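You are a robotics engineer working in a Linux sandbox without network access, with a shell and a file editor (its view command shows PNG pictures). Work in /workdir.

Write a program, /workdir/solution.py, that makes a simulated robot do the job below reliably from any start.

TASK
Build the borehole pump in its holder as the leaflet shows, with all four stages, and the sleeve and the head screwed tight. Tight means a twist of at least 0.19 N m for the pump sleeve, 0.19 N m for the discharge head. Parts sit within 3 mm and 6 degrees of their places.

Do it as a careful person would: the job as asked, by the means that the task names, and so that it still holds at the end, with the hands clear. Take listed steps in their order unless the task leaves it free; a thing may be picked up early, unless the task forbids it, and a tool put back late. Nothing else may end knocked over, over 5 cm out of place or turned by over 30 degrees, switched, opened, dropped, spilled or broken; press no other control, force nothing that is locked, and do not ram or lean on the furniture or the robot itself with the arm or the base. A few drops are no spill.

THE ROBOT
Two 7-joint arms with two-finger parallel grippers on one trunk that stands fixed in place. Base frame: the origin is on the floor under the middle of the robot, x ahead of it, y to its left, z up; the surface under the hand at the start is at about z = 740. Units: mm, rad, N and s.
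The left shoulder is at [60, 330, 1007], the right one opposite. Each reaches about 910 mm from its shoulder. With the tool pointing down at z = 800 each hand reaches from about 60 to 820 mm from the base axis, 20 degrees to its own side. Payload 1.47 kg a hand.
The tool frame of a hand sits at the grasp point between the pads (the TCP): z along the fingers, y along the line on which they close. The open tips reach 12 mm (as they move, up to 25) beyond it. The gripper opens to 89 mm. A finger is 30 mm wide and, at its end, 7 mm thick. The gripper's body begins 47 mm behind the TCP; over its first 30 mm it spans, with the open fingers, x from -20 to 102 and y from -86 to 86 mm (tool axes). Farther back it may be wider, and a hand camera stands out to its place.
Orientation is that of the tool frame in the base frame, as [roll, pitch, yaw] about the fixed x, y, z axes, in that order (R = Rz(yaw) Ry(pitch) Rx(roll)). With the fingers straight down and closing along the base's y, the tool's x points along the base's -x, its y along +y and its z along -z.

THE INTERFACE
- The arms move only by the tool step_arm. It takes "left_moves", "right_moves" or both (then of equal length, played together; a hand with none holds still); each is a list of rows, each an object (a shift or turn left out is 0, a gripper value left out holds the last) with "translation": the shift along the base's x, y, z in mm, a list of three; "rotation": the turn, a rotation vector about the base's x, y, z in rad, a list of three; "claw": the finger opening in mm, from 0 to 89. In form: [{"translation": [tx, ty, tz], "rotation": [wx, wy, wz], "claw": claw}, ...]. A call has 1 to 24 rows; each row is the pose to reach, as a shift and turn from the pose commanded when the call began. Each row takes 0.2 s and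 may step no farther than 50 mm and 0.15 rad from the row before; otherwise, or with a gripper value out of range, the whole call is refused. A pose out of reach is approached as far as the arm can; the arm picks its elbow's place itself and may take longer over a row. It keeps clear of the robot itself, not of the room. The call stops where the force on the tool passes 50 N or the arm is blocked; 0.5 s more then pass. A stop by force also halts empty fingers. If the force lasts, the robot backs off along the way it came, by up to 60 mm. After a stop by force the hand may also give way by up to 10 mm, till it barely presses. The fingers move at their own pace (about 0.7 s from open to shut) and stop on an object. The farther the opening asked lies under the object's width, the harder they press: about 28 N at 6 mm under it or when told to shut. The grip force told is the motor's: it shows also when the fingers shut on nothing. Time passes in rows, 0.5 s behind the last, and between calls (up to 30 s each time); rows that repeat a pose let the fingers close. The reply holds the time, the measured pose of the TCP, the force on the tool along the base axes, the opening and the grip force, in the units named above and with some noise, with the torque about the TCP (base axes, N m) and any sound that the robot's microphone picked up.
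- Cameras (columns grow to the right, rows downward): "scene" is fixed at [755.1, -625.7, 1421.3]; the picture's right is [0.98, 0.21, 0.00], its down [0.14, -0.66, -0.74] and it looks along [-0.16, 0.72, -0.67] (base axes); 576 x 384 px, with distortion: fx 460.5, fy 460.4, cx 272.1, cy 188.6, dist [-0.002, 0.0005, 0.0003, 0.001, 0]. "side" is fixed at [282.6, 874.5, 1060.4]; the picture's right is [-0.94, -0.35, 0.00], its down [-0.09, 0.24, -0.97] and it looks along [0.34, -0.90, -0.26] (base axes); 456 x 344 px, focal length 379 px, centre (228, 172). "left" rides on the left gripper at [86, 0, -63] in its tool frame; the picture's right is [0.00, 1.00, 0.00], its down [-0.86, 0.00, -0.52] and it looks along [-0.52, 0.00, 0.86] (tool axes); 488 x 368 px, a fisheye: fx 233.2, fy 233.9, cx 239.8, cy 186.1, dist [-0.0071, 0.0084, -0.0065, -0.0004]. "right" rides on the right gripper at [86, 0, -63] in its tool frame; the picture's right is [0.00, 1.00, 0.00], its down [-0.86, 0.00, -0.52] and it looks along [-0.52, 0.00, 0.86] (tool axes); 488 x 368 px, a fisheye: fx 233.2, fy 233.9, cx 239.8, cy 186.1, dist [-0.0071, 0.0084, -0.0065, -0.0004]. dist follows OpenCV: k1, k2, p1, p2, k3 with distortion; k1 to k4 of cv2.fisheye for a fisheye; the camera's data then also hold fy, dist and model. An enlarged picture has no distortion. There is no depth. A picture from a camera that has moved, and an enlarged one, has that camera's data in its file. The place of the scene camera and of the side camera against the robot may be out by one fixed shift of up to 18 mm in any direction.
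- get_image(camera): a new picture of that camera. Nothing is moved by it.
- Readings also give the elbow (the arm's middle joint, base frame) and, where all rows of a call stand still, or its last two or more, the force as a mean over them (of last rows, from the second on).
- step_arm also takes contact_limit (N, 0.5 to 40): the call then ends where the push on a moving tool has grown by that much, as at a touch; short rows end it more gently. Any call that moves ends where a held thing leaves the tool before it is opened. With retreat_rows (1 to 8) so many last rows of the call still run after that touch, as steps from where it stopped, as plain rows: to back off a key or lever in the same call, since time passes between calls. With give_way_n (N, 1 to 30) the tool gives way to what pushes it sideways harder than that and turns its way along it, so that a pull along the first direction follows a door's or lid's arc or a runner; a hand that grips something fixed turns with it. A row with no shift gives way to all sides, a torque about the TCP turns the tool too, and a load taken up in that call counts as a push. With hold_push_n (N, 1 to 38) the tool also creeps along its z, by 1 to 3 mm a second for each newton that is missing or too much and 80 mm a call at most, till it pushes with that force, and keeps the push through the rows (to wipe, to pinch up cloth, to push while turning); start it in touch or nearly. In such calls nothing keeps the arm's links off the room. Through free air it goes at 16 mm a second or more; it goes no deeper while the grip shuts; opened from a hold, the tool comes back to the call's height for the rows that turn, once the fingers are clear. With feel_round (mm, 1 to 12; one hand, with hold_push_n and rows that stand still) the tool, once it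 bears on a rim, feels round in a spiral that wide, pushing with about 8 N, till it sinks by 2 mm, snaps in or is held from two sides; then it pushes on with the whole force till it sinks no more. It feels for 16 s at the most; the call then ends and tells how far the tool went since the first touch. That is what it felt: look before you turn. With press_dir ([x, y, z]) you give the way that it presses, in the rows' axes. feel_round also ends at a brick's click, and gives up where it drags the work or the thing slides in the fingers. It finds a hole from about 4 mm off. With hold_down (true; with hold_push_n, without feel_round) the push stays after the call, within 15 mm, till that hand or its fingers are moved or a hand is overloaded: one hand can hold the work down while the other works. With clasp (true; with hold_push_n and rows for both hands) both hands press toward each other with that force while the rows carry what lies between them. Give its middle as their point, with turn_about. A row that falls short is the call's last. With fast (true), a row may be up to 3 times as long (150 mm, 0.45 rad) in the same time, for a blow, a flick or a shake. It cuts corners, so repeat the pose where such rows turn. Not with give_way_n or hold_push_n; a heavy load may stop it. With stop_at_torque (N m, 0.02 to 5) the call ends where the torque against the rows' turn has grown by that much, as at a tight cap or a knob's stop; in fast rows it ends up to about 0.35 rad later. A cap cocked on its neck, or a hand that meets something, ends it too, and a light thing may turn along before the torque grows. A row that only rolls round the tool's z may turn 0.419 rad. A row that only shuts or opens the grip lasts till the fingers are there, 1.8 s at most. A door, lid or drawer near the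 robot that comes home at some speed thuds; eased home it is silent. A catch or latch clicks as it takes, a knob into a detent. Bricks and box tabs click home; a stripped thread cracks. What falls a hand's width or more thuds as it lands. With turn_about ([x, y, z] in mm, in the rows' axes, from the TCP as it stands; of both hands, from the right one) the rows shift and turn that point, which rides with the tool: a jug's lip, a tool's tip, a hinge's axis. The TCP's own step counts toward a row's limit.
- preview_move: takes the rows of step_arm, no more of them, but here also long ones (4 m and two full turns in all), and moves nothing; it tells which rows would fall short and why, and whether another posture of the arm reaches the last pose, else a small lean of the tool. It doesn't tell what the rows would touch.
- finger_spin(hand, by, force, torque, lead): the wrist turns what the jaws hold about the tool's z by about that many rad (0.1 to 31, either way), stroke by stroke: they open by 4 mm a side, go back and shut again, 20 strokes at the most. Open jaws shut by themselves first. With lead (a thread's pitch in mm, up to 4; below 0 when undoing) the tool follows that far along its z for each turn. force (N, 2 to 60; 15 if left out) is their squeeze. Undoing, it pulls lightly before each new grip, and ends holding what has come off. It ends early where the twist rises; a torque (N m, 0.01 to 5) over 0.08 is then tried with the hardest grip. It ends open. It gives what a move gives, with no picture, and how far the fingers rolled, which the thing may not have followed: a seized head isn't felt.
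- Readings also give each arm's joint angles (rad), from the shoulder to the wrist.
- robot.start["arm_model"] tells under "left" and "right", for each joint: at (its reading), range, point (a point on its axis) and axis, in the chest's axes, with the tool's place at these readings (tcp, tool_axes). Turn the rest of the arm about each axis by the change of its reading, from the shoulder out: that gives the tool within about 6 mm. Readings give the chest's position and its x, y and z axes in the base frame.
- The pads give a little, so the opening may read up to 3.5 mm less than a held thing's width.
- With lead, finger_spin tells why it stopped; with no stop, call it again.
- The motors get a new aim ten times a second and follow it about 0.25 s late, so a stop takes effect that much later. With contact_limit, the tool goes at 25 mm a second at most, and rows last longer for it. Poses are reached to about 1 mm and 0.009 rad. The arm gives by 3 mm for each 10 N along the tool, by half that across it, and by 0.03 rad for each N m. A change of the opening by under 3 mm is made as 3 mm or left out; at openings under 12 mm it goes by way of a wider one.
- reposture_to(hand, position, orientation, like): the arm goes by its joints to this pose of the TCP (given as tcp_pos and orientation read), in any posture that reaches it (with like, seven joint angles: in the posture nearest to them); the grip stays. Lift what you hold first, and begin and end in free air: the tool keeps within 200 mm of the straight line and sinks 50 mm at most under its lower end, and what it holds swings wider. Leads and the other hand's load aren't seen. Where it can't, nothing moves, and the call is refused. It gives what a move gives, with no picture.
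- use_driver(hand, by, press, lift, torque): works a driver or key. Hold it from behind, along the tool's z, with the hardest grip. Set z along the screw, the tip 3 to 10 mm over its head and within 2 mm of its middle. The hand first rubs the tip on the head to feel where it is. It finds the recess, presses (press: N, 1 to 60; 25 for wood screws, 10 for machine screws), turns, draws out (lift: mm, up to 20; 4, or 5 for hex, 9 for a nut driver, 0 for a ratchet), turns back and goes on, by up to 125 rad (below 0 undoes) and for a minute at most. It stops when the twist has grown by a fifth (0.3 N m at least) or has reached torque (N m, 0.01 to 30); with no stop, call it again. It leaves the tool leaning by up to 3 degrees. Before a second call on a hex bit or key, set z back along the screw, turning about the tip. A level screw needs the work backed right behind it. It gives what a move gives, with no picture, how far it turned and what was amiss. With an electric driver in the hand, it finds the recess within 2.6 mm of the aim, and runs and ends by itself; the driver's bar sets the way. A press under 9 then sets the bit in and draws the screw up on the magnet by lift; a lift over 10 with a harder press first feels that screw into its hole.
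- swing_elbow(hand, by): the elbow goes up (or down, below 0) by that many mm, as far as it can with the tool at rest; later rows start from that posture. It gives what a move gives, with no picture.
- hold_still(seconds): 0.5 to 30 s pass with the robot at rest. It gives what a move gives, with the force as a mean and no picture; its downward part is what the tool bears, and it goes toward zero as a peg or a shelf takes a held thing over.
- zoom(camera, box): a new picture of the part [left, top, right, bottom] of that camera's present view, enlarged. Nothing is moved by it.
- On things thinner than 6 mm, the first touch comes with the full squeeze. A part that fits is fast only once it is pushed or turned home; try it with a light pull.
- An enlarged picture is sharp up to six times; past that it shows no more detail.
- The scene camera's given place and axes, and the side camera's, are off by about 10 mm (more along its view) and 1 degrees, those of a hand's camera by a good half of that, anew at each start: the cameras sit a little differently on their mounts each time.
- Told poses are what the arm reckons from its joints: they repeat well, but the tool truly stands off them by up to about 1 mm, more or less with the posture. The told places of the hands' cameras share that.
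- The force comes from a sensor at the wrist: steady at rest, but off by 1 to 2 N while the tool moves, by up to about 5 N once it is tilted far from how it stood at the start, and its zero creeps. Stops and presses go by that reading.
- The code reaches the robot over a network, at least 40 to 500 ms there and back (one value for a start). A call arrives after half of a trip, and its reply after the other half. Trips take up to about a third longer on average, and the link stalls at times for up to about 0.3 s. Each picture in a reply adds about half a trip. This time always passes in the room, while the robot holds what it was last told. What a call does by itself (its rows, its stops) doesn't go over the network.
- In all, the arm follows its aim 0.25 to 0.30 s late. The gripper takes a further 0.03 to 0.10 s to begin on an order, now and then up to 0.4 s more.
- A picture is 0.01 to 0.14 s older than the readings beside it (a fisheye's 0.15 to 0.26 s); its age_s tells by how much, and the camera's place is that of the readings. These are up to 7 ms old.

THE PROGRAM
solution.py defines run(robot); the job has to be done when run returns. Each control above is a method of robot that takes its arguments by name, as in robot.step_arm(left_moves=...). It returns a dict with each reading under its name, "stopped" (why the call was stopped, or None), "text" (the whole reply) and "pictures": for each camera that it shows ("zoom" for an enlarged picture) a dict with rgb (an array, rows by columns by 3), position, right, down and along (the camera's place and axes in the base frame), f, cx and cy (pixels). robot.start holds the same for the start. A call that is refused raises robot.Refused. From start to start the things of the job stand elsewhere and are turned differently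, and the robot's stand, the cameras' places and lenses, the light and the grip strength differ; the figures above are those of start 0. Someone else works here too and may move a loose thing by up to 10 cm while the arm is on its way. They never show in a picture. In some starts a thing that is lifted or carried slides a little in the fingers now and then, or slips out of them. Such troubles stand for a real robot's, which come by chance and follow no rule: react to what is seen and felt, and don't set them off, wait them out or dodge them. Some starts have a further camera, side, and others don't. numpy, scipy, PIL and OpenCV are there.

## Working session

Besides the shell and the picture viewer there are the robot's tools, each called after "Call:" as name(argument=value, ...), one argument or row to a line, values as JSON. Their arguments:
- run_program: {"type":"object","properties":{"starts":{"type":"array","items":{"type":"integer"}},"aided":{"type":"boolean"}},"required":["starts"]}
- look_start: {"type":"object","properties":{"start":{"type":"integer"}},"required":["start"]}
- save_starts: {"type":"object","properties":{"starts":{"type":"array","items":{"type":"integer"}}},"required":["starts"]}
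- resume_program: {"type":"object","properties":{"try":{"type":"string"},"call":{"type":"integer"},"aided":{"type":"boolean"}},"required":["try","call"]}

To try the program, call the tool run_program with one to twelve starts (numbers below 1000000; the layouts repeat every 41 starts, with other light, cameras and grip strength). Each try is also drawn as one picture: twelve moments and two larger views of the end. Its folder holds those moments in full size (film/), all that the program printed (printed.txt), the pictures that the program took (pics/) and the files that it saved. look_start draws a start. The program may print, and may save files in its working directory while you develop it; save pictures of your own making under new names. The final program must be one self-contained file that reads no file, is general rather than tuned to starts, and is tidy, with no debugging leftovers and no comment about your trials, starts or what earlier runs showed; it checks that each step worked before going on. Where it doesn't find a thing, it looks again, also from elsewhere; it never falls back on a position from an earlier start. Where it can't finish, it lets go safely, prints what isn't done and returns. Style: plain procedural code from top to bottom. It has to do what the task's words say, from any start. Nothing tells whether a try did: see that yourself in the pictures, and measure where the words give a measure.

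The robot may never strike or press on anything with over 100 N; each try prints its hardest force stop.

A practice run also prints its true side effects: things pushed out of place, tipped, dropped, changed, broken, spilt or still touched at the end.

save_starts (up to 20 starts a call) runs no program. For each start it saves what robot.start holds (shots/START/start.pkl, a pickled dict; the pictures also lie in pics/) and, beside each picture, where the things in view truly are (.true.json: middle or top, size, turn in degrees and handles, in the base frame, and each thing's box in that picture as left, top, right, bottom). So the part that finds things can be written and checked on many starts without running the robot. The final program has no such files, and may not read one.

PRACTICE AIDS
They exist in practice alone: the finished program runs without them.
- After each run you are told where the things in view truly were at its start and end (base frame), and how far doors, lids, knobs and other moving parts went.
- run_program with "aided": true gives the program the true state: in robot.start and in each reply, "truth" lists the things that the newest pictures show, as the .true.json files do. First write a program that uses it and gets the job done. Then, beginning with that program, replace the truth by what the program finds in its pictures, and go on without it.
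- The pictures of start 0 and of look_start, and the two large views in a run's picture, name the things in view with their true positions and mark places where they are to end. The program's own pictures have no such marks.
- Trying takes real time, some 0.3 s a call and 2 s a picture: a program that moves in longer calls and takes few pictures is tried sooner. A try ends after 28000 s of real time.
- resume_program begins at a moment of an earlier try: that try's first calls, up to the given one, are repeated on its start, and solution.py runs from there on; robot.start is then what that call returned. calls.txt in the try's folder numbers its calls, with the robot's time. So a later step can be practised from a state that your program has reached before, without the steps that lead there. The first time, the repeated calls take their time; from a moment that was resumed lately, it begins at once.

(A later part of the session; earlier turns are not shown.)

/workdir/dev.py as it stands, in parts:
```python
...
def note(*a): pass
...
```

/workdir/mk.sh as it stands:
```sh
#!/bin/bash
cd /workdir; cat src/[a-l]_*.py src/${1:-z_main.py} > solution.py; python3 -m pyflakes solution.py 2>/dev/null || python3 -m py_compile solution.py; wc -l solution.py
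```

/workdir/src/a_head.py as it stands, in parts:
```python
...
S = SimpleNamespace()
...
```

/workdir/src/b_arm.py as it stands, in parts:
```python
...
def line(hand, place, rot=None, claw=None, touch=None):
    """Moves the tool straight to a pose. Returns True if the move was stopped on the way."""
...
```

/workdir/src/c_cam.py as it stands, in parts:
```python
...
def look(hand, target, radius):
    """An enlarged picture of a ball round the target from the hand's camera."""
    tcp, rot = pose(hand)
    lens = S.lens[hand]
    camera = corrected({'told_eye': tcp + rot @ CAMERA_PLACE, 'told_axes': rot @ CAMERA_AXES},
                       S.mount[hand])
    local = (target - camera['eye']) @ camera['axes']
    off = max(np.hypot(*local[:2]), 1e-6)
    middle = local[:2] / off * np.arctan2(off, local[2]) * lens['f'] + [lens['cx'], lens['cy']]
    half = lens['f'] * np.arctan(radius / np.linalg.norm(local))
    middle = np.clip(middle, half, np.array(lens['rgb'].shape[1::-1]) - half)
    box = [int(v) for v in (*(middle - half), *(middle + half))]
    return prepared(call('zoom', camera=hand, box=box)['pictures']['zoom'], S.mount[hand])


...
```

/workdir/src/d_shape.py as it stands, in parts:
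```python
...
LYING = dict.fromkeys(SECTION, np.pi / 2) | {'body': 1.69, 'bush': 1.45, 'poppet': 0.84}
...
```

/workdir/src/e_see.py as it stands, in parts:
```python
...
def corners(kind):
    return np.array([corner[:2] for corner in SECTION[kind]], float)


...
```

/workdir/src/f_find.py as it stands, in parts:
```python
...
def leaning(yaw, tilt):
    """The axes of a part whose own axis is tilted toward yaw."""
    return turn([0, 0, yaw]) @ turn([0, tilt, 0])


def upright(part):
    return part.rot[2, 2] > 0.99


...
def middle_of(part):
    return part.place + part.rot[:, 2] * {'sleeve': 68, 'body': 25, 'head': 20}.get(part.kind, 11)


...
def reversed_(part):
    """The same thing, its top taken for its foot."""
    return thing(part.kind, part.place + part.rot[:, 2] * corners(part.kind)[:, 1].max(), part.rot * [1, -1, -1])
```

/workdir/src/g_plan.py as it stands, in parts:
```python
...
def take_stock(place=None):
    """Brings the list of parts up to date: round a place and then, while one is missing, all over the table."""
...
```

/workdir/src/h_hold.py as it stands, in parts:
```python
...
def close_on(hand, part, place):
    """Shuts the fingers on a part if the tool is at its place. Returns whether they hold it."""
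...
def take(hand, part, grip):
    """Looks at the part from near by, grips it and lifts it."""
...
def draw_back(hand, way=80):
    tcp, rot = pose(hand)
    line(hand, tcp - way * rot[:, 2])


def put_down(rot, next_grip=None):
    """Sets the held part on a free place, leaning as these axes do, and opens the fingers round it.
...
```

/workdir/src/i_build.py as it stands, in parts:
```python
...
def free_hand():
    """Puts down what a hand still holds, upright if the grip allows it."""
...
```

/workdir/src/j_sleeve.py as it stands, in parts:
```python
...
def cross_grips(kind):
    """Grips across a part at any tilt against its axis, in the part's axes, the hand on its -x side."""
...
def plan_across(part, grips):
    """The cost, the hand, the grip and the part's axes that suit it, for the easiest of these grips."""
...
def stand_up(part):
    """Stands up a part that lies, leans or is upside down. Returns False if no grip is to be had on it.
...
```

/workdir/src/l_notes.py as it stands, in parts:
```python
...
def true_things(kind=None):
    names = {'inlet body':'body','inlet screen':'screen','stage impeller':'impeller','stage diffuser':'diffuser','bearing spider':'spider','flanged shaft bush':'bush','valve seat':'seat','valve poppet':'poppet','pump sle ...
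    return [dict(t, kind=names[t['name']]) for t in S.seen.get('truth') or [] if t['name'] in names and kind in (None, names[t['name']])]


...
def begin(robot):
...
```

View /workdir/tmp/a.png

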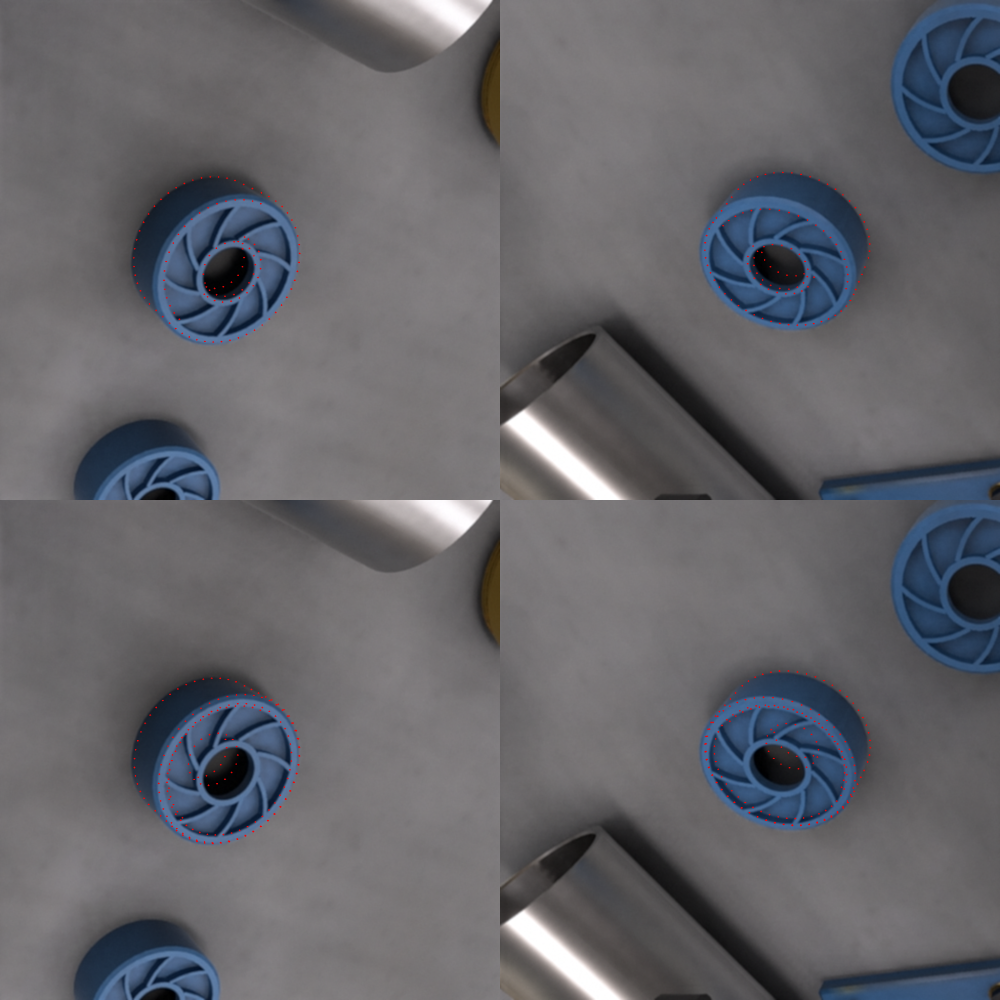

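```bash
cd /workdir && sed -n 96,175p runs/036_start127/notes.txt | cut -c1-170; awk '$2>400 && $2<425' runs/036_start127/trace.txt | cut -c1-220
```

```text
389 lower spider False 2.0 [-0.4   0.17  2.  ] [-0.1, 0.5, -0.2]
392 seated spider 1.0 0.78 0.78 0.22
392 plan (0.4494038013134708, 'left')
398 locate bush 0.76 0.75 [-0.8  -1.52  0.  ]
403 grip bush 17.8 [-0.4  -0.73  0.3 ] 25.1
406 REFUSED reposture_to left [702.6663031612072, 136.89371695485653, 985.6] it found no way there; nothing moved
409 REFUSED reposture_to left [702.6663031612072, 136.89371695485653, 985.6] it found no way there; nothing moved
414 REFUSED zoom left None -9 is not a number from 0 to 368
414 TROUBLE -9 is not a number from 0 to 368
414 put bush 0.04 [390. -90. 740.]
417 REFUSED reposture_to left [392.63313771406285, -86.80036211020018, 985.6] it found no way there; nothing moved
429 plan (0.0, 'left')
437 locate bush 0.83 0.86 [1.46 1.98 0.  ]
443 grip bush 16.8 [ 0.2  -0.42  0.64] 0.24
450 held bush [-1.05 -1.3   0.01  0.  ] [-0.84 -1.3  -0.34  0.01] [0.73 0.73]
450 TRUTH bush [ 1.02 -0.26 -0.3 ] tilt 0 0.17 yaw 7.33
450 axis tip [ 1.16 -0.05] 0.95
453 lower bush False 0.6 [ 0.11 -0.06  0.6 ] [-1.2, 0.9, -0.4]
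457 seated bush 0.0 0.75 0.75 0.38
457 plan (0.65, 'left')
462 locate seat 0.88 0.89 [ 0.5  -0.56  0.  ]
469 grip seat 49.3 [-0.04  0.37 -1.06] 14.78
475 held seat [-0.21 -0.05 -0.05  0.  ] [ 1.04 -0.17 -1.18  0.  ] [0.92 0.92]
475 TRUTH seat [ 0.62 -0.82  0.2 ] tilt 0 0.4 yaw 20.08
475 axis tip [ 1.33 -0.44] 0.97
478 lower seat False -0.2 [-0.41 -0.21 -0.2 ] [0.4, 1.0, 0.6]
482 seated seat 1.0 0.93 0.93 0.57
482 plan (0.8413686726231596, 'right')
490 locate poppet 0.91 0.93 [-0.74 -0.8   0.  ]
495 grip poppet 11.9 [0.13 0.41 0.4 ] 15.01
502 held poppet [ 0.83 -0.98  0.22  0.  ] [ 5.54 -0.96 -1.68 -0.1 ] [0.9  0.98]
502 TRUTH poppet [-0.62 -1.18  3.32] tilt 1 5.4 yaw -8.52
502 axis seat [1.05 0.29] 0.93
505 lower poppet False 3.52 [0.63 0.16 3.52] [0.0, -0.1, 3.3]
509 seated poppet 0.0 0.94 0.94 0.86
515 locate sleeve 0.62 0.51 [-0.6  -3.19 -0.01]
515 label 0.0
522 locate sleeve 0.38 0.46 [-1.24  1.37  0.01]
522 label -0.02
522 across sleeve 3.45 right 3.14 1.4 True
528 locate sleeve 0.57 0.56 [ 0.08 -0.54 -0.  ]
534 grip sleeve 57.0 [0.42 0.02 0.18] 37.19
535 put sleeve 1.03 [390. -60. 740.]
538 REFUSED reposture_to right [402.9345533610425, -72.30350648111789, 1022.146296730173] it found no way there; nothing moved
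557 locate sleeve 0.68 0.68 [-0.09  0.75  0.  ]
557 label 0.0
564 locate sleeve 0.63 0.61 [-0.21  0.52  0.  ]
564 label -0.01
571 locate sleeve 0.65 0.66 [0.56 0.78 0.  ]
571 label 0.0
582 locate sleeve 0.72 0.7 [ 0.46 -2.11  0.  ]
582 label -0.08
582 across sleeve 3.29 left 3.14 2.6 False
592 locate sleeve 0.63 0.61 [ 1.22 -0.88  0.  ]
598 grip sleeve 57.0 [-0.24 -0.34  0.22] 31.28
599 put sleeve 1.34 [420.  428.  768.9]
617 grip sleeve 56.7 [0.7  0.14 0.33] 44.29
618 put sleeve 0.5 [ 390. -120.  740.]
631 plan (0.65, 'left')
636 locate sleeve 0.78 0.77 [-0.09 -0.36  0.  ]
643 grip sleeve 56.7 [0.39 0.   0.21] 15.13
650 held sleeve [-0.01 -0.55 -0.    0.  ] [ 1.15 -0.48 -2.46 -0.  ] [0.68 0.76]
650 TRUTH sleeve [-0.36 -0.35 -0.39] tilt 0 0.34 yaw -11.09
650 axis seat [2.87 1.01] 0.68
660 lower sleeve False 0.2 [-0.46 -0.37  0.2 ] [-0.2, 0.3, -2.2]
664 seated sleeve 2.0 0.66 0.66 0.45
720 spin sleeve 14.0 None [-2.36 -0.32 -3.01]
755 spin sleeve 5.15 the twist at the wrist rose to the torque asked for [-1.86 -0.62 -3.41]
758 seated sleeve 1.0 0.73 0.73 0.49
758 plan (1.2787391167346465, 'left')
762 locate head 0.81 0.83 [ 0.27 -3.79  0.  ]
768 grip head 57.7 [ 0.31 -0.07 -0.58] 35.7
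771 swing left 3 26.29 -19.25
777 held head [-0.37 -0.69 -0.26  0.  ] [ 0.78 -0.83 -1.69 -0.01] [0.69 0.76]
777 TRUTH head [-0.17 -0.22 -0.28] tilt 0 0.2 yaw 10.08
777 axis sleeve [-0.06  1.14] 0.64
781 lower head False 0.2 [ 0.04 -0.21  0.2 ] [2.2, 1.6, -2.6]
785 seated head 3.0 0.86 0.84 0.68
841 spin head 14.0 None [ 0.36 -0.75 -1.7 ]
868 spin head 4.35 the twist at the wrist rose to the torque asked for [ 0.36 -0.95 -3.  ]
262 402.4 step l [680.9, 163.6, 781.6] [-3.137, 0.438, 1.578] 31.5 [-0.5, 0.4, 0.6] [0.112, 0.78, 0.038, 1.506, 0.545, 0.871, 1.354] ["left joints allow a turn about the tool's z of: [5.061, -1.92]"]
263 403.9 step l [680.8, 163.6, 781.6] [-3.137, 0.438, 1.578] 17.8 [-0.7, 0.3, 0.7] [0.112, 0.78, 0.038, 1.506, 0.545, 0.871, 1.354] ["left joints allow a turn about the tool's z of: [5.061, -1.92]"]
264 405.1 step l [681.5, 163.8, 841.3] [-3.137, 0.438, 1.578] 17.8 [-0.2, 0.4, 0.6] [0.117, 0.684, 0.021, 1.491, 0.517, 0.974, 1.412] ["left joints allow a turn about the tool's z of: [5.236, -1.745]"]
265 406.9 step l [681.3, 164.3, 986.4] [-3.137, 0.438, 1.578] 17.8 [-0.1, 0.3, 0.2] [0.113, 0.553, -0.002, 1.292, 0.457, 1.278, 1.559] ["left joints allow a turn about the tool's z of: [5.236, -1.571]"]
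266 409.7 repo l [691.7, 151.1, 985.5] [3.133, -0.021, -0.274] 17.8 [0.1, 0.4, -0.2] [0.26, 0.684, 0.021, 1.025, -0.005, 1.414, 0.003] []
267 411.7 repo l [697.0, 143.8, 986.7] [-2.974, 0.14, -1.162] 17.8 [0.6, 0.5, -0.2] [0.349, 0.705, 0.019, 1.002, -0.232, 1.414, -0.777] []
268 413.5 repo l [703.1, 137.1, 985.1] [-3.138, 0.439, -2.084] 17.8 [0.9, 0.5, 0.0] [0.429, 0.698, 0.016, 1.063, -0.459, 1.365, -1.552] []
269 414.7 step l [701.8, 136.8, 946.4] [-3.135, 0.44, -2.091] 17.8 [1.2, 0.6, -0.1] [0.422, 0.693, 0.017, 1.18, -0.473, 1.257, -1.511] ["left joints allow a turn about the tool's z of: [1.571, -5.061]"]
270 417.1 step l [702.5, 136.7, 985.8] [-3.135, 0.44, -2.089] 17.8 [0.8, 0.7, -0.2] [0.426, 0.689, 0.021, 1.077, -0.463, 1.354, -1.553] ["left joints allow a turn about the tool's z of: [1.571, -4.887]"]
271 419.8 repo l [547.8, 24.9, 986.3] [3.133, 0.021, -0.688] 17.8 [-0.1, 0.4, -0.2] [0.56, 0.368, -0.005, 1.501, 0.009, 1.293, -0.134] []
272 422.3 repo l [393.1, -87.0, 986.2] [-3.136, 0.44, 0.796] 17.8 [-1.0, -0.4, -0.7] [0.747, 0.209, -0.03, 1.77, 0.473, 1.23, 1.339] []
273 424.0 step l [391.4, -86.2, 840.9] [-3.14, 0.434, 0.791] 17.8 [-1.3, -0.3, -0.8] [0.74, 0.384, 0.01, 1.953, 0.562, 0.902, 1.166] ["left joints allow a turn about the tool's z of: [5.236, -1.92]"]
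```

View /workdir/runs/036_start127/film.png

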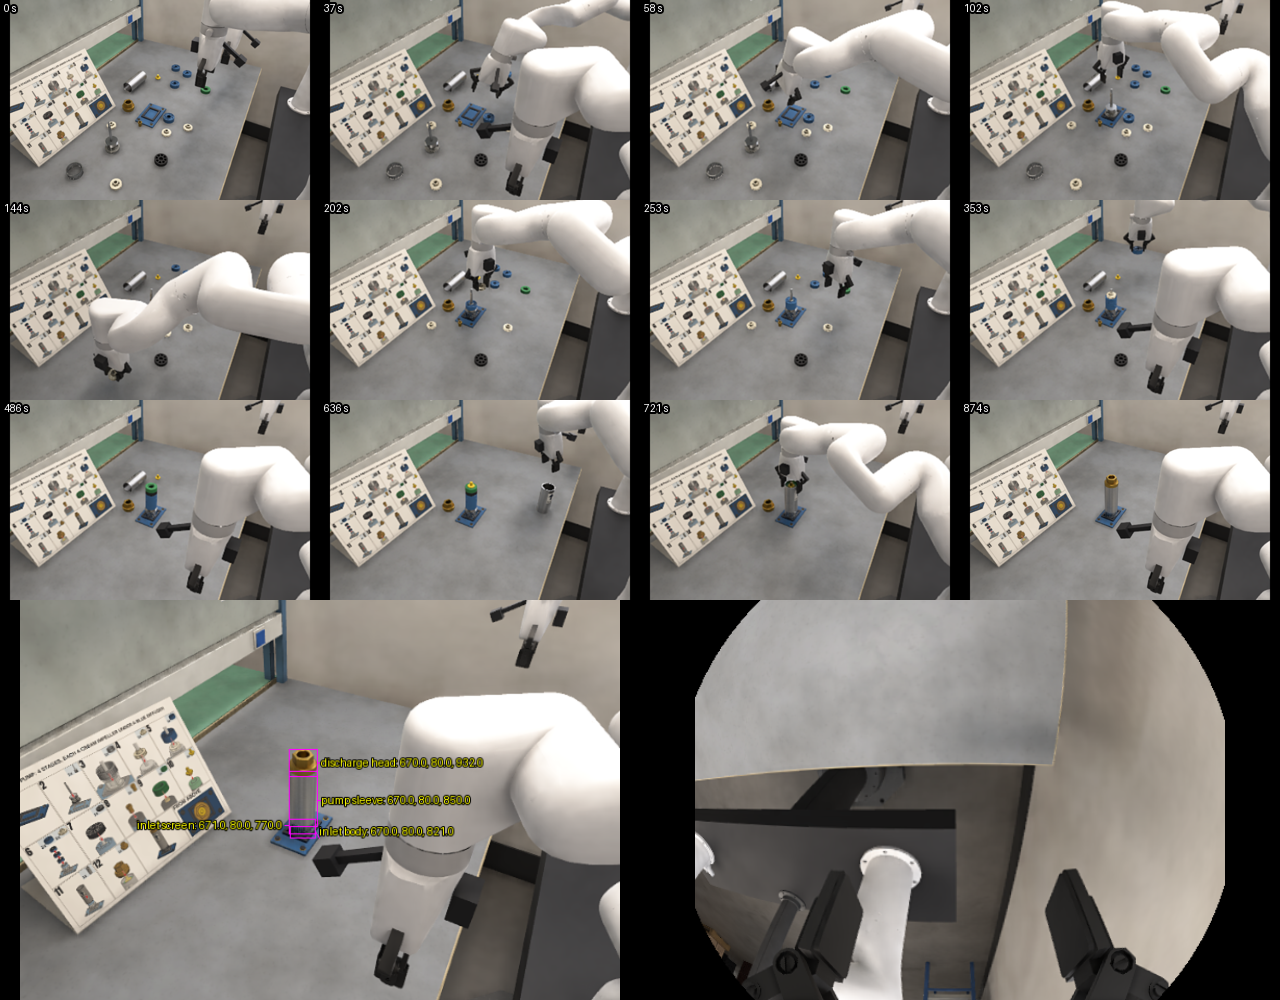

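```bash
cd /workdir && python3 - <<'E'
p='src/c_cam.py'; s=open(p).read()
s=s.replace("""    half = lens['f'] * np.arctan(radius / np.linalg.norm(local))
""","""    half = min(lens['f'] * np.arctan(radius / np.linalg.norm(local)), 170)
""")
open(p,'w').write(s)
E
cat > src/y_flip.py <<'E'


def shot(name, views, extra):
    import pickle
    pickle.dump(dict(extra, views=[dict({k: v for k, v in view.items() if k not in ('edges', 'free', 'rgb')}, rgb=np.uint8(view['rgb'])) for view in views]), open(name + '.pkl', 'wb'))


real_fit = fit_pose


def fit_pose(kind, middle, views):
    things = true_things(kind)
    t = min(things, key=lambda t: np.linalg.norm(t['centre'] - middle)) if things else None
    shot(f'study_{S.count}', views, dict(kind=kind, middle=middle, truth=t))
    part = real_fit(kind, middle, views)
    note('TRUE', kind, t and (t['centre'], t['tilt']))
    S.true = t
    return part


def again(part):
    S.parts = [p for p in S.parts if p is not part]
    kind = part.kind
    known = list(S.parts)
    take_stock(middle_of(part))
    new = [p for p in S.parts if not any(p is q for q in known) and p.kind == kind][0]
    if S.true and abs(np.degrees(np.arccos(np.clip(new.rot[2, 2], -1, 1))) - S.true['tilt']) > 100 and kind not in ('screen', 'spider', 'sleeve'):
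        note('WRONG WAY', kind)
        vars(new).update(vars(reversed_(new)))
    return new


def run(robot):
    begin(robot)
    rng = np.random.default_rng(int(S.holder.place[0] * 100))
    for kind in KINDS:
        try:
            free_hand()
            part = min([p for p in S.parts if p.kind == kind], key=lambda p: np.linalg.norm(p.place - [500, 50, 740]))
            part = again(part)
            grips = cross_grips(kind)
            for inverted in (False, True)[:1 + (kind not in ('screen', 'spider', 'body'))]:
                cost, hand, grip, axes = plan_across(part, [g for g in grips if g.stands and g.lies and g.side])
                note('FLIP', kind, inverted, cost)
                if not np.isfinite(cost):
                    break
                part.rot = axes
                take(hand, part, (part.place + axes @ grip.place, axes @ grip.rot))
                top = corners(kind)[:, 1].max()
                inv = [g for g in grips if g.lies and g.side == grip.side and g.tilt > 2.1 and g.points[:, 2].max() < top - 1]
                if inverted and not inv:
                    note('no inverted grip', kind)
                part = put_down(leaning(0, LYING[kind]), (inv[0].place, inv[0].rot) if inverted and inv else None)
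                if inverted and inv:
                    place = part.place + part.rot @ inv[0].place
                    line(hand, place, part.rot @ inv[0].rot, touch=8)
                    close_on(hand, part, place)
                    part = put_down(leaning(0, np.pi))
                draw_back(hand)
                part = again(part)
                if not upright(part):
                    note('STAND', kind, stand_up(part))
                    part = S.parts[-1]
                    part = again(part)
        except (Trouble, IndexError, ValueError) as trouble:
            note('TROUBLE', trouble)


KINDS = ['diffuser', 'impeller', 'seat', 'bush', 'poppet', 'head', 'spider', 'screen', 'body']
E
./mk.sh y_flip.py
```

```text
1581 solution.py
```

Call:
run_program(
  starts=[133,134],
  aided=true,
)

```text
start 133: the program ran to its end; ended at 1291 s after 621 calls; force stops 0; side effects: none; picture: runs/037_start133/film.png
truly, at the start (base frame, mm): inlet body middle [690.0, -84.0, 813.0], turned -26.0 degrees; inlet screen middle [423.0, 318.0, 752.0], turned -78.0 degrees; stage impeller middle [664.0, 51.0, 749.0], turned 10.0 degrees; stage diffuser middle [397.0, 72.0, 750.0], turned 82.0 degrees; stage impeller middle [609.0, 275.0, 749.0], turned -127.0 degrees; stage diffuser middle [537.0, -214.0, 750.0], turned -131.0 degrees; stage impeller middle [553.0, 127.0, 749.0], turned -168.0 degrees; stage diffuser middle [652.0, -297.0, 750.0], turned 101.0 degrees; stage impeller middle [681.0, 426.0, 749.0], turned 143.0 degrees; stage diffuser middle [807.0, -134.0, 750.0], turned -136.0 degrees; bearing spider middle [521.0, 267.0, 748.0], turned 163.0 degrees; flanged shaft bush middle [374.0, 200.0, 752.0], turned -20.0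 degrees; valve seat middle [386.0, -115.0, 749.0], turned -74.0 degrees; valve poppet middle [611.0, -129.0, 754.0], turned 167.0 degrees; pump sleeve middle [453.0, -400.0, 769.0], turned -136.0 degrees; discharge head middle [777.0, -298.0, 762.0], turned -154.0 degrees
truly, at the end (base frame, mm): inlet body middle [437.0, 450.0, 770.0], turned 89.0 degrees; inlet screen middle [423.0, 318.0, 752.0], turned -78.0 degrees; stage impeller middle [664.0, 51.0, 749.0], turned 10.0 degrees; stage diffuser middle [427.0, -31.0, 750.0], turned 58.0 degrees; stage impeller middle [609.0, 275.0, 749.0], turned -127.0 degrees; stage diffuser middle [537.0, -214.0, 750.0], turned -131.0 degrees; stage impeller middle [553.0, 127.0, 749.0], turned -168.0 degrees; stage diffuser middle [652.0, -297.0, 750.0], turned 101.0 degrees; stage impeller middle [681.0, 426.0, 749.0], turned 143.0 degrees; stage diffuser middle [807.0, -134.0, 750.0], turned -136.0 degrees; bearing spider middle [420.0, 91.0, 748.0], turned -44.0 degrees; flanged shaft bush middle [374.0, 200.0, 752.0], turned -20.0 degrees; valve seat middle [386.0, -115.0, 749.0], turned -74.0 degrees; valve poppet middle [510.0, 451.0, 754.0], turned 26.0 degrees; pump sleeve middle [453.0, -400.0, 769.0], turned -136.0 degrees; discharge head middle [630.0, 179.0, 762.0], turned 165.0 degrees

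start 134: the program ran to its end; ended at 1347 s after 698 calls; force stops 0; side effects: bh inlet is still touched; picture: runs/037_start134/film.png
truly, at the start (base frame, mm): inlet body middle [554.0, 82.0, 813.0], turned -10.0 degrees; inlet screen middle [655.0, 445.0, 752.0], turned -1.0 degrees; stage impeller middle [424.0, 311.0, 749.0], turned 158.0 degrees; stage diffuser middle [401.0, -89.0, 750.0], turned 96.0 degrees; stage impeller middle [561.0, 400.0, 749.0], turned 10.0 degrees; stage diffuser middle [491.0, -241.0, 750.0], turned -118.0 degrees; stage impeller middle [451.0, 210.0, 749.0], turned -90.0 degrees; stage diffuser middle [537.0, 304.0, 750.0], turned -173.0 degrees; stage impeller middle [492.0, 485.0, 749.0], turned 12.0 degrees; stage diffuser middle [693.0, 113.0, 750.0], turned 163.0 degrees; bearing spider middle [656.0, 287.0, 748.0], turned -49.0 degrees; flanged shaft bush middle [479.0, 566.0, 752.0], turned 102.0 degrees; valve seat middle [712.0, -140.0, 749.0], turned 168.0 degrees; valve poppet middle [503.0, -110.0, 754.0], turned -149.0 degrees; pump sleeve middle [408.0, 35.0, 769.0], turned -152.0 degrees; discharge head middle [804.0, -21.0, 762.0], turned -11.0 degrees
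truly, at the end (base frame, mm): inlet body middle [554.0, 81.0, 873.0], turned -10.0 degrees; inlet screen middle [660.0, 452.0, 752.0], turned -42.0 degrees; stage impeller middle [424.0, 311.0, 749.0], turned 158.0 degrees; stage diffuser middle [361.0, -168.0, 750.0], turned -164.0 degrees; stage impeller middle [561.0, 400.0, 749.0], turned 10.0 degrees; stage diffuser middle [491.0, -241.0, 750.0], turned -118.0 degrees; stage impeller middle [451.0, 210.0, 749.0], turned -90.0 degrees; stage diffuser middle [537.0, 304.0, 750.0], turned -173.0 degrees; stage impeller middle [492.0, 485.0, 749.0], turned 12.0 degrees; stage diffuser middle [693.0, 113.0, 750.0], turned 163.0 degrees; bearing spider middle [538.0, -32.0, 764.0], turned 135.0 degrees; flanged shaft bush middle [660.0, 361.0, 752.0], turned 67.0 degrees; valve seat middle [449.0, 390.0, 749.0], turned -36.0 degrees; valve poppet middle [481.0, -122.0, 754.0], turned -15.0 degrees; pump sleeve middle [408.0, 35.0, 769.0], turned -152.0 degrees; discharge head middle [391.0, 450.0, 767.0], turned 151.0 degrees
```

```bash
cd /workdir && grep -v -E " (locate|missing) " runs/037_start133/notes.txt | awk '!($2=="stray" && $6<0.25)' | cut -c1-130
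```

```text
47 mount right [  1.55  -2.05 -14.61  -0.5    0.82  -0.26] [571.17  29.55 740.  ] [0.94 0.82 0.87 0.94 0.98]
72 mount left [-1.42  0.3  -4.39 -0.81  0.42  0.28] [569.95  29.91 740.  ] [0.95 0.84 0.88 0.87 0.96]
72 [('impeller', 0.93), ('impeller', 0.9), ('poppet', 0.89), ('impeller', 0.88), ('seat', 0.87), ('diffuser', 0.87), ('impeller', 
94 stray diffuser 398.0 72.0 0.72
108 pose diffuser 112.19 0.58 [397.48  71.73 744.98] 176.41
108 TRUE diffuser ([397.0, 72.0, 750.0], 0)
108 WRONG WAY diffuser
108 FLIP diffuser False 2.64
128 grip diffuser 50.4 [0.33 0.17 0.55] 45.72
129 put diffuser 0.04 [382.22  67.78 765.3 ]
153 stray diffuser 392.0 64.0 0.49
163 pose diffuser 169.73 0.85 [393.66  61.7  764.7 ] 90.7
163 TRUE diffuser ([392.0, 62.0, 764.0], 90)
163 across diffuser 1.03 left 3.14 1.0 True
188 grip diffuser 50.8 [ 0.6  -0.27  0.52] 33.52
189 put diffuser 0.85 [540. 450. 740.]
204 STAND diffuser True
212 stray diffuser 540.0 450.0 0.76
225 pose diffuser 95.52 0.7 [539.93 449.75 749.76] 4.19
225 TRUE diffuser ([540.0, 450.0, 750.0], 0)
225 FLIP diffuser True 2.69
244 grip diffuser 50.4 [0.19 0.05 0.15] 45.61
246 put diffuser 0.85 [540.  461.  765.3]
266 grip diffuser 50.8 [-0.58  0.37  0.24] 59.01
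267 put diffuser 0.0 [390.  60. 760.]
291 stray diffuser 390.0 60.0 0.83
304 pose diffuser 164.62 0.71 [388.56  59.83 746.87] 176.38
304 TRUE diffuser ([389.0, 59.0, 750.0], 180)
304 across diffuser 4.7 left 3.14 2.6 False
322 grip diffuser 42.0 [ 0.89 -0.52  0.12] 31.0
334 stray diffuser 428.0 -32.0 0.85
344 pose diffuser 132.42 0.63 [426.83 -31.61 747.27] 177.17
344 TRUE diffuser ([427.0, -31.0, 750.0], 180)
344 TROUBLE the diffuser was not gripped
356 stray impeller 554.0 128.0 0.72
356 stray impeller 774.0 226.0 0.37
356 stray impeller 772.0 150.0 0.33
356 stray impeller 754.0 74.0 0.26
369 pose impeller 105.78 0.79 [552.51 127.07 751.48] 0.51
369 TRUE impeller ([553.0, 127.0, 749.0], 0)
369 FLIP impeller False inf
381 stray seat 386.0 -114.0 0.67
391 pose seat 168.39 0.95 [ 385.23 -114.88  751.23] 0.42
391 TRUE seat ([386.0, -115.0, 749.0], 0)
391 FLIP seat False 3.2
397 REFUSED reposture_to left [325.68389518756385, -158.1415957375276, 959.1480744735702] it found no way there; nothing moved
401 REFUSED reposture_to left [325.68389518756385, -158.1415957375276, 959.1480744735702] it found no way there; nothing moved
403 REFUSED reposture_to left [325.68389518756385, -158.1415957375276, 959.1480744735702] it found no way there; nothing moved
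405 REFUSED reposture_to left [325.68389518756385, -158.1415957375276, 959.1480744735702] it found no way there; nothing moved
405 TROUBLE the left arm finds no way to its aim
413 stray bush 374.0 200.0 0.72
427 pose bush 62.17 0.86 [373.5  199.88 751.04] 0.12
427 TRUE bush ([374.0, 200.0, 752.0], 0)
427 FLIP bush False 2.47
432 REFUSED reposture_to right [302.8620027557304, 231.3298672381017, 959.1754724759921] it found no way there; nothing moved
435 REFUSED reposture_to right [302.8620027557304, 231.3298672381017, 959.1754724759921] it found no way there; nothing moved
438 REFUSED reposture_to right [302.8620027557304, 231.3298672381017, 959.1754724759921] it found no way there; nothing moved
440 REFUSED reposture_to right [302.8620027557304, 231.3298672381017, 959.1754724759921] it found no way there; nothing moved
440 TROUBLE the right arm finds no way to its aim
448 stray poppet 612.0 -128.0 0.67
461 pose poppet 53.48 0.92 [ 612.65 -128.76  751.76] 0.24
461 TRUE poppet ([611.0, -129.0, 754.0], 0)
461 FLIP poppet False 0.96
480 grip poppet 12.0 [ 0.15  0.28 -0.44] 11.46
482 put poppet 0.0 [501.81 450.   746.16]
504 stray poppet 512.0 450.0 0.57
516 pose poppet 54.71 0.89 [509.75 449.04 753.21] 47.95
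516 TRUE poppet ([512.0, 449.0, 755.0], 48)
516 across poppet 1.16 left 3.14 0.4 True
531 grip poppet 12.0 [-0.04 -0.73 -0.29] 24.81
532 put poppet 0.11 [510. 450. 740.]
545 STAND poppet True
553 stray poppet 512.0 450.0 0.65
566 pose poppet 51.14 0.89 [510.24 449.87 750.74] 0.28
566 TRUE poppet ([510.0, 450.0, 754.0], 0)
566 FLIP poppet True 0.96
583 grip poppet 12.0 [ 0.12 -0.06  0.56] 11.4
584 no inverted grip poppet
584 put poppet 0.0 [501.81 450.   746.16]
607 stray poppet 512.0 448.0 0.54
620 pose poppet 54.82 0.87 [509.53 447.89 752.84] 47.59
620 TRUE poppet ([512.0, 448.0, 755.0], 48)
620 across poppet 1.21 left 3.14 0.4 True
634 grip poppet 11.6 [-0.05  0.07  0.17] 24.82
636 put poppet 0.09 [510. 450. 740.]
649 STAND poppet True
658 stray poppet 512.0 452.0 0.63
671 pose poppet 50.27 0.88 [509.91 450.83 750.92] 0.39
671 TRUE poppet ([510.0, 451.0, 754.0], 0)
682 stray head 778.0 -298.0 0.8
694 pose head 160.3 0.72 [ 778.22 -298.24  760.94] 0.33
694 TRUE head ([777.0, -298.0, 762.0], 0)
694 FLIP head False 1.69
717 grip head 56.0 [-0.28 -0.6  -0.42] 46.01
719 put head 0.24 [405.86 104.14 768.9 ]
742 stray head 420.0 90.0 0.71
753 pose head 99.22 0.65 [420.48  89.82 768.62] 90.82
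753 TRUE head ([421.0, 89.0, 768.0], 90)
753 across head 0.53 left 3.14 1.0 True
777 grip head 56.0 [ 0.45 -0.1  -0.56] 33.58
778 put head 0.94 [420.  90. 740.]
792 STAND head True
803 stray head 418.0 88.0 0.77
817 pose head 178.42 0.77 [417.99  87.31 760.19] 0.29
817 TRUE head ([418.0, 87.0, 762.0], 0)
817 FLIP head True 2.1
840 grip head 56.4 [0.09 0.   0.28] 46.18
841 put head 2.02 [ 494.14 -104.14  768.9 ]
859 grip head 56.0 [ 0.33 -0.41  0.6 ] 47.5
861 put head 0.43 [420.  90. 784.]
884 stray head 422.0 88.0 0.75
894 pose head 126.05 0.75 [420.8   90.27 764.46] 177.68
894 TRUE head ([420.0, 91.0, 762.0], 180)
894 across head 3.29 left 3.14 2.6 False
916 grip head 57.5 [-0.4  -0.3   0.06] 30.71
917 put head 1.08 [434.14 134.14 768.9 ]
937 grip head 56.4 [-0.21  0.45  0.89] 44.29
938 put head 0.75 [630. 180. 740.]
951 STAND head True
960 stray head 630.0 178.0 0.8
973 pose head 177.86 0.77 [630.31 178.38 760.18] 0.24
973 TRUE head ([630.0, 179.0, 762.0], 0)
989 stray spider 522.0 268.0 0.76
989 stray spider 304.0 104.0 0.36
989 stray spider 360.0 476.0 0.33
1002 pose spider 115.98 0.85 [521.08 267.3  744.75] 178.68
1002 TRUE spider ([521.0, 267.0, 748.0], 0)
1002 FLIP spider False 3.77
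1020 grip spider 49.6 [ 0.58 -0.23  0.16] 56.89
1021 put spider 0.01 [382.22 442.22 765.3 ]
1044 stray spider 398.0 446.0 0.61
1044 stray spider 272.0 202.0 0.35
1056 pose spider 89.2 0.74 [391.76 439.82 764.09] 90.18
1056 TRUE spider ([394.0, 442.0, 764.0], 90)
1056 across spider 1.03 left 3.14 1.2 True
1073 grip spider 50.4 [0.15 0.36 0.12] 21.08
1074 put spider 0.98 [420.  90. 740.]
1089 STAND spider True
1099 stray spider 420.0 92.0 0.76
1099 stray spider 368.0 346.0 0.32
1113 pose spider 114.34 0.84 [419.59  90.94 750.94] 0.16
1113 TRUE spider ([420.0, 91.0, 748.0], 0)
1125 stray screen 422.0 318.0 0.51
1125 stray screen 244.0 510.0 0.25
1139 pose screen 116.97 0.64 [423.19 318.17 750.82] 0.95
1139 TRUE screen ([423.0, 318.0, 752.0], 0)
1139 FLIP screen False 2.12
1154 TROUBLE the right hand does not reach its aim
1162 stray body 694.0 -88.0 0.5
1162 stray body 880.0 -58.0 0.26
1176 pose body 220.85 0.77 [691.21 -84.14 766.14] 0.15
1176 TRUE body ([690.0, -84.0, 813.0], 0)
1176 FLIP body False 1.43
1194 grip body 10.8 [ 0.18  0.36 -0.14] 57.41
1196 put body 0.0 [365.18 450.   770.41]
1216 stray body 390.0 456.0 0.49
1229 pose body 24.27 0.34 [387.57 450.12 769.48] 94.7
1229 TRUE body ([437.0, 450.0, 770.0], 89)
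1248 pose body -90.88 0.1 [440.41 472.08 759.32] 0.8
1248 TRUE body ([437.0, 450.0, 770.0], 89)
1277 stray body 370.0 454.0 0.5
1277 stray body 840.0 384.0 0.32
1277 stray body 772.0 -42.0 0.31
1277 stray body 940.0 352.0 0.3
1277 stray body 460.0 456.0 0.28
1277 stray body 472.0 -342.0 0.27
1287 REFUSED reposture_to right [319.5156094200436, 335.5752482908228, 967.0042279440283] it found no way there; nothing moved
1287 REFUSED reposture_to right [296.6639703957073, 385.68656464835107, 972.9570033090349] it found no way there; nothing moved
1290 REFUSED reposture_to right [296.6639703957073, 385.68656464835107, 972.9570033090349] it found no way there; nothing moved
1290 REFUSED reposture_to right [290.52798803866847, 398.15262777286483, 974.2361714538] it found no way there; nothing moved
1290 TROUBLE the right arm finds no way to its aim
```

```bash
cd /workdir && grep -v -E " (locate|missing) " runs/037_start134/notes.txt | awk '!($2=="stray" && $6<0.25)' | cut -c1-130
```

```text
41 mount right [ 1.43  1.58 -3.39 -0.92  0.65 -1.59] [570.02 180.64 740.  ] [0.94 0.78 0.83 0.94 0.93]
64 mount left [ 1.48  4.28  9.29  0.37  0.02 -0.39] [569.35 180.42 740.  ] [0.96 0.9  0.87 0.86 0.99]
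64 [('screen', 0.96), ('seat', 0.91), ('impeller', 0.9), ('impeller', 0.9), ('poppet', 0.86), ('impeller', 0.84), ('diffuser', 0.8
86 stray diffuser 400.0 -88.0 0.7
96 pose diffuser 110.95 0.57 [400.26 -89.02 746.19] 175.47
96 TRUE diffuser ([401.0, -89.0, 750.0], 0)
96 WRONG WAY diffuser
96 FLIP diffuser False 2.62
114 grip diffuser 50.4 [ 0.01 -0.54  0.15] 45.78
116 put diffuser 0.01 [ 382.22 -157.78  765.3 ]
136 stray diffuser 388.0 -150.0 0.47
146 pose diffuser 79.15 0.6 [ 393.47 -150.67  756.59] 90.11
146 TRUE diffuser ([388.0, -149.0, 764.0], 90)
146 across diffuser 1.02 left 3.14 1.0 True
163 grip diffuser 50.7 [-0.39 -0.74  0.21] 32.77
165 TROUBLE the diffuser slipped out of the fingers
174 stray impeller 450.0 212.0 0.66
187 pose impeller 100.97 0.77 [450.43 210.47 750.53] 1.02
187 TRUE impeller ([451.0, 210.0, 749.0], 0)
207 pose diffuser 0.72 0.32 [540.83 200.67 774.12] 106.57
207 TRUE diffuser ([537.0, 304.0, 750.0], 0)
226 pose diffuser 11.47 0.36 [580.73 144.22 783.04] 57.81
226 TRUE diffuser ([693.0, 113.0, 750.0], 0)
253 stray diffuser 360.0 -168.0 0.77
267 pose diffuser 142.95 0.65 [ 361.06 -168.12  744.66] 176.61
267 TRUE diffuser ([361.0, -168.0, 750.0], 180)
267 WRONG WAY impeller
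267 FLIP impeller False inf
278 stray seat 714.0 -140.0 0.67
291 pose seat 163.36 0.93 [ 712.37 -139.81  750.77] 0.55
291 TRUE seat ([712.0, -140.0, 749.0], 0)
291 FLIP seat False 2.95
310 grip seat 48.3 [-0.98  0.05  0.29] 56.89
312 put seat 0.28 [532.22   7.78 765.3 ]
335 stray seat 534.0 -4.0 0.43
347 pose seat 134.77 0.86 [536.05  -6.11 764.62] 90.19
347 TRUE seat ([535.0, -4.0, 764.0], 90)
347 across seat 1.02 right 3.14 1.0 True
362 grip seat 50.7 [ 0.68 -0.26  0.17] 33.0
363 put seat 0.98 [540.   0. 740.]
378 STAND seat True
388 stray seat 540.0 2.0 0.68
398 pose seat 164.04 0.93 [540.31   1.29 750.64] 0.45
398 TRUE seat ([540.0, 1.0, 749.0], 0)
398 FLIP seat True 3.13
412 grip seat 50.4 [0.67 0.29 0.69] 57.41
413 put seat 1.24 [ 457.78 -157.78  765.3 ]
430 grip seat 50.7 [-0.17 -0.37  0.27] 58.9
431 put seat 0.27 [540.    0.  758.2]
455 stray seat 542.0 0.0 0.5
465 pose seat 157.25 0.83 [540.83   1.03 747.01] 177.73
465 TRUE seat ([540.0, 1.0, 749.0], 180)
465 across seat 4.7 left 3.14 2.6 False
483 grip seat 48.3 [0.17 0.74 0.37] 31.23
485 put seat 1.07 [450.  401.  765.3]
487 swing left 3 26.7 -60.09
502 grip seat 50.4 [-0.19  0.86  0.06] 32.6
503 put seat 1.08 [450. 390. 740.]
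515 STAND seat True
525 stray seat 448.0 390.0 0.64
538 pose seat 169.94 0.95 [448.12 390.11 750.48] 0.4
538 TRUE seat ([449.0, 390.0, 749.0], 0)
550 stray bush 480.0 568.0 0.68
561 pose bush 60.64 0.84 [477.7  566.68 750.74] 0.24
561 TRUE bush ([479.0, 566.0, 752.0], 0)
561 FLIP bush False 2.72
577 grip bush 18.0 [ 0.4  -0.39  0.8 ] 45.78
578 put bush 0.27 [630.   349.08 746.91]
599 stray bush 632.0 366.0 0.57
599 stray bush 726.0 236.0 0.29
611 pose bush 48.79 0.81 [630.33 360.25 747.75] 83.75
611 TRUE bush ([631.0, 361.0, 748.0], 83)
611 across bush 1.39 left 3.14 1.2 True
625 grip bush 16.8 [0.11 0.1  1.11] 14.73
627 put bush 1.63 [660. 360. 740.]
639 STAND bush True
648 stray bush 662.0 362.0 0.62
648 stray bush 730.0 236.0 0.3
648 stray bush 770.0 564.0 0.27
648 stray bush 822.0 182.0 0.26
659 pose bush 62.64 0.86 [660.17 361.38 750.84] 0.16
659 TRUE bush ([661.0, 361.0, 752.0], 0)
659 FLIP bush True 2.5
675 grip bush 16.8 [0.29 0.24 0.3 ] 46.01
676 no inverted grip bush
676 put bush 0.29 [382.28 172.28 746.91]
697 stray bush 394.0 182.0 0.63
710 pose bush 46.44 0.79 [390.43 179.63 747.12] 82.7
710 TRUE bush ([392.0, 180.0, 748.0], 83)
710 across bush 1.39 left 3.14 1.2 True
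725 grip bush 16.8 [0.28 0.51 0.13] 13.72
726 put bush 1.55 [660. 360. 740.]
738 STAND bush True
747 stray bush 660.0 362.0 0.66
747 stray bush 730.0 236.0 0.29
747 stray bush 476.0 228.0 0.26
758 pose bush 60.74 0.84 [659.17 361.51 750.88] 0.1
758 TRUE bush ([660.0, 361.0, 752.0], 0)
768 stray poppet 504.0 -110.0 0.64
779 pose poppet 49.1 0.87 [ 502.82 -109.58  749.66] 0.37
779 TRUE poppet ([503.0, -110.0, 754.0], 0)
779 FLIP poppet False 0.96
796 grip poppet 11.7 [0.36 0.3  0.16] 11.29
797 put poppet 0.01 [ 474.21 -125.79  746.16]
817 stray poppet 482.0 -120.0 0.6
827 pose poppet 70.47 0.92 [ 481.62 -120.58  752.93] 47.35
827 TRUE poppet ([484.0, -119.0, 755.0], 48)
827 across poppet 1.13 left 3.14 0.4 True
842 grip poppet 12.0 [ 0.58 -0.06  0.71] 24.6
844 put poppet 0.07 [540. -60. 740.]
858 STAND poppet True
866 stray poppet 542.0 -60.0 0.65
877 pose poppet 48.14 0.86 [541.26 -61.49 750.02] 0.38
877 TRUE poppet ([542.0, -62.0, 754.0], 0)
877 FLIP poppet True 0.96
892 grip poppet 12.0 [-0.25 -0.38  0.26] 11.52
893 no inverted grip poppet
893 put poppet 0.01 [ 474.21 -125.79  746.16]
913 stray poppet 480.0 -118.0 0.58
923 pose poppet 67.55 0.89 [ 478.32 -118.43  753.15] 47.52
923 TRUE poppet ([481.0, -117.0, 755.0], 48)
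923 across poppet 1.17 left 3.14 0.4 True
942 grip poppet 11.7 [-0.   -0.25  0.24] 24.45
943 put poppet 0.03 [ 480. -120.  740.]
956 STAND poppet True
967 stray poppet 480.0 -120.0 0.65
977 pose poppet 50.36 0.89 [ 480.12 -121.51  750.41] 0.45
977 TRUE poppet ([481.0, -122.0, 754.0], 0)
985 stray head 804.0 -20.0 0.77
997 pose head 172.77 0.75 [804.18 -20.85 760.61] 0.22
997 TRUE head ([804.0, -21.0, 762.0], 0)
997 FLIP head False 1.65
1016 grip head 56.7 [ 0.59 -0.5   0.68] 45.72
1017 put head 0.04 [375.86 435.86 768.9 ]
1019 swing left 3 22.92 -23.06
1039 stray head 392.0 456.0 0.76
1050 pose head 119.56 0.68 [391.35 453.34 767.09] 106.94
1050 TRUE head ([394.0, 454.0, 767.0], 107)
1050 across head 0.87 left 3.14 1.2 True
1068 grip head 56.1 [ 0.46  0.18 -0.15] 37.94
1069 put head inf [540. -30. 740.]
1069 TROUBLE there is no free place for the head
1069 put head 0.04 [376.4  436.55 773.91]
1088 stray spider 656.0 288.0 0.7
1088 stray spider 448.0 98.0 0.33
1088 stray spider 488.0 524.0 0.29
1099 pose spider 103.57 0.79 [654.8  287.56 750.64] 0.89
1099 TRUE spider ([656.0, 287.0, 748.0], 0)
1099 FLIP spider False 3.53
1118 grip spider 50.4 [-0.27  0.37  0.46] 57.3
1119 put spider 0.15 [660.  311.  765.3]
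1142 stray spider 658.0 308.0 0.57
1142 stray spider 456.0 106.0 0.4
1142 stray spider 484.0 530.0 0.33
1154 pose spider 95.62 0.76 [657.17 306.68 764.03] 89.96
1154 TRUE spider ([658.0, 303.0, 764.0], 90)
1154 across spider 1.04 left 3.14 1.2 True
1170 grip spider 50.4 [0.16 1.02 0.26] 21.2
1171 put spider inf [540. -30. 740.]
1171 TROUBLE there is no free place for the spider
1171 put spider 0.04 [532.21 -37.76 765.3 ]
1190 stray screen 656.0 446.0 0.42
1202 pose screen 166.7 0.78 [654.2  444.9  751.27] 0.33
1202 TRUE screen ([655.0, 445.0, 752.0], 0)
1202 FLIP screen False 2.49
1221 grip screen 57.9 [ 0.31 -0.07 -0.26] 45.9
1223 put screen 0.03 [660.  461.  768.9]
1242 stray screen 698.0 454.0 0.47
1242 stray screen 524.0 260.0 0.25
1253 pose screen 135.22 0.7 [696.21 447.53 769.32] 90.06
1253 TRUE screen ([697.0, 449.0, 769.0], 90)
1253 across screen 1.2 left 3.14 1.2 True
1268 grip screen 57.6 [-0.15 -0.48  0.35] 21.43
1269 put screen 1.42 [660. 450. 740.]
1282 STAND screen True
1291 stray screen 660.0 452.0 0.45
1303 pose screen 157.99 0.75 [658.95 451.94 752.97] 179.42
1303 TRUE screen ([660.0, 452.0, 752.0], 0)
1315 stray body 556.0 82.0 0.32
1327 pose body 228.05 0.79 [553.71  82.02 764.86] 0.1
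1327 TRUE body ([554.0, 82.0, 813.0], 0)
1327 FLIP body False 1.52
1345 grip body 11.1 [0.31 0.57 0.16] 57.3
1346 TROUBLE there is no free place for the body
```

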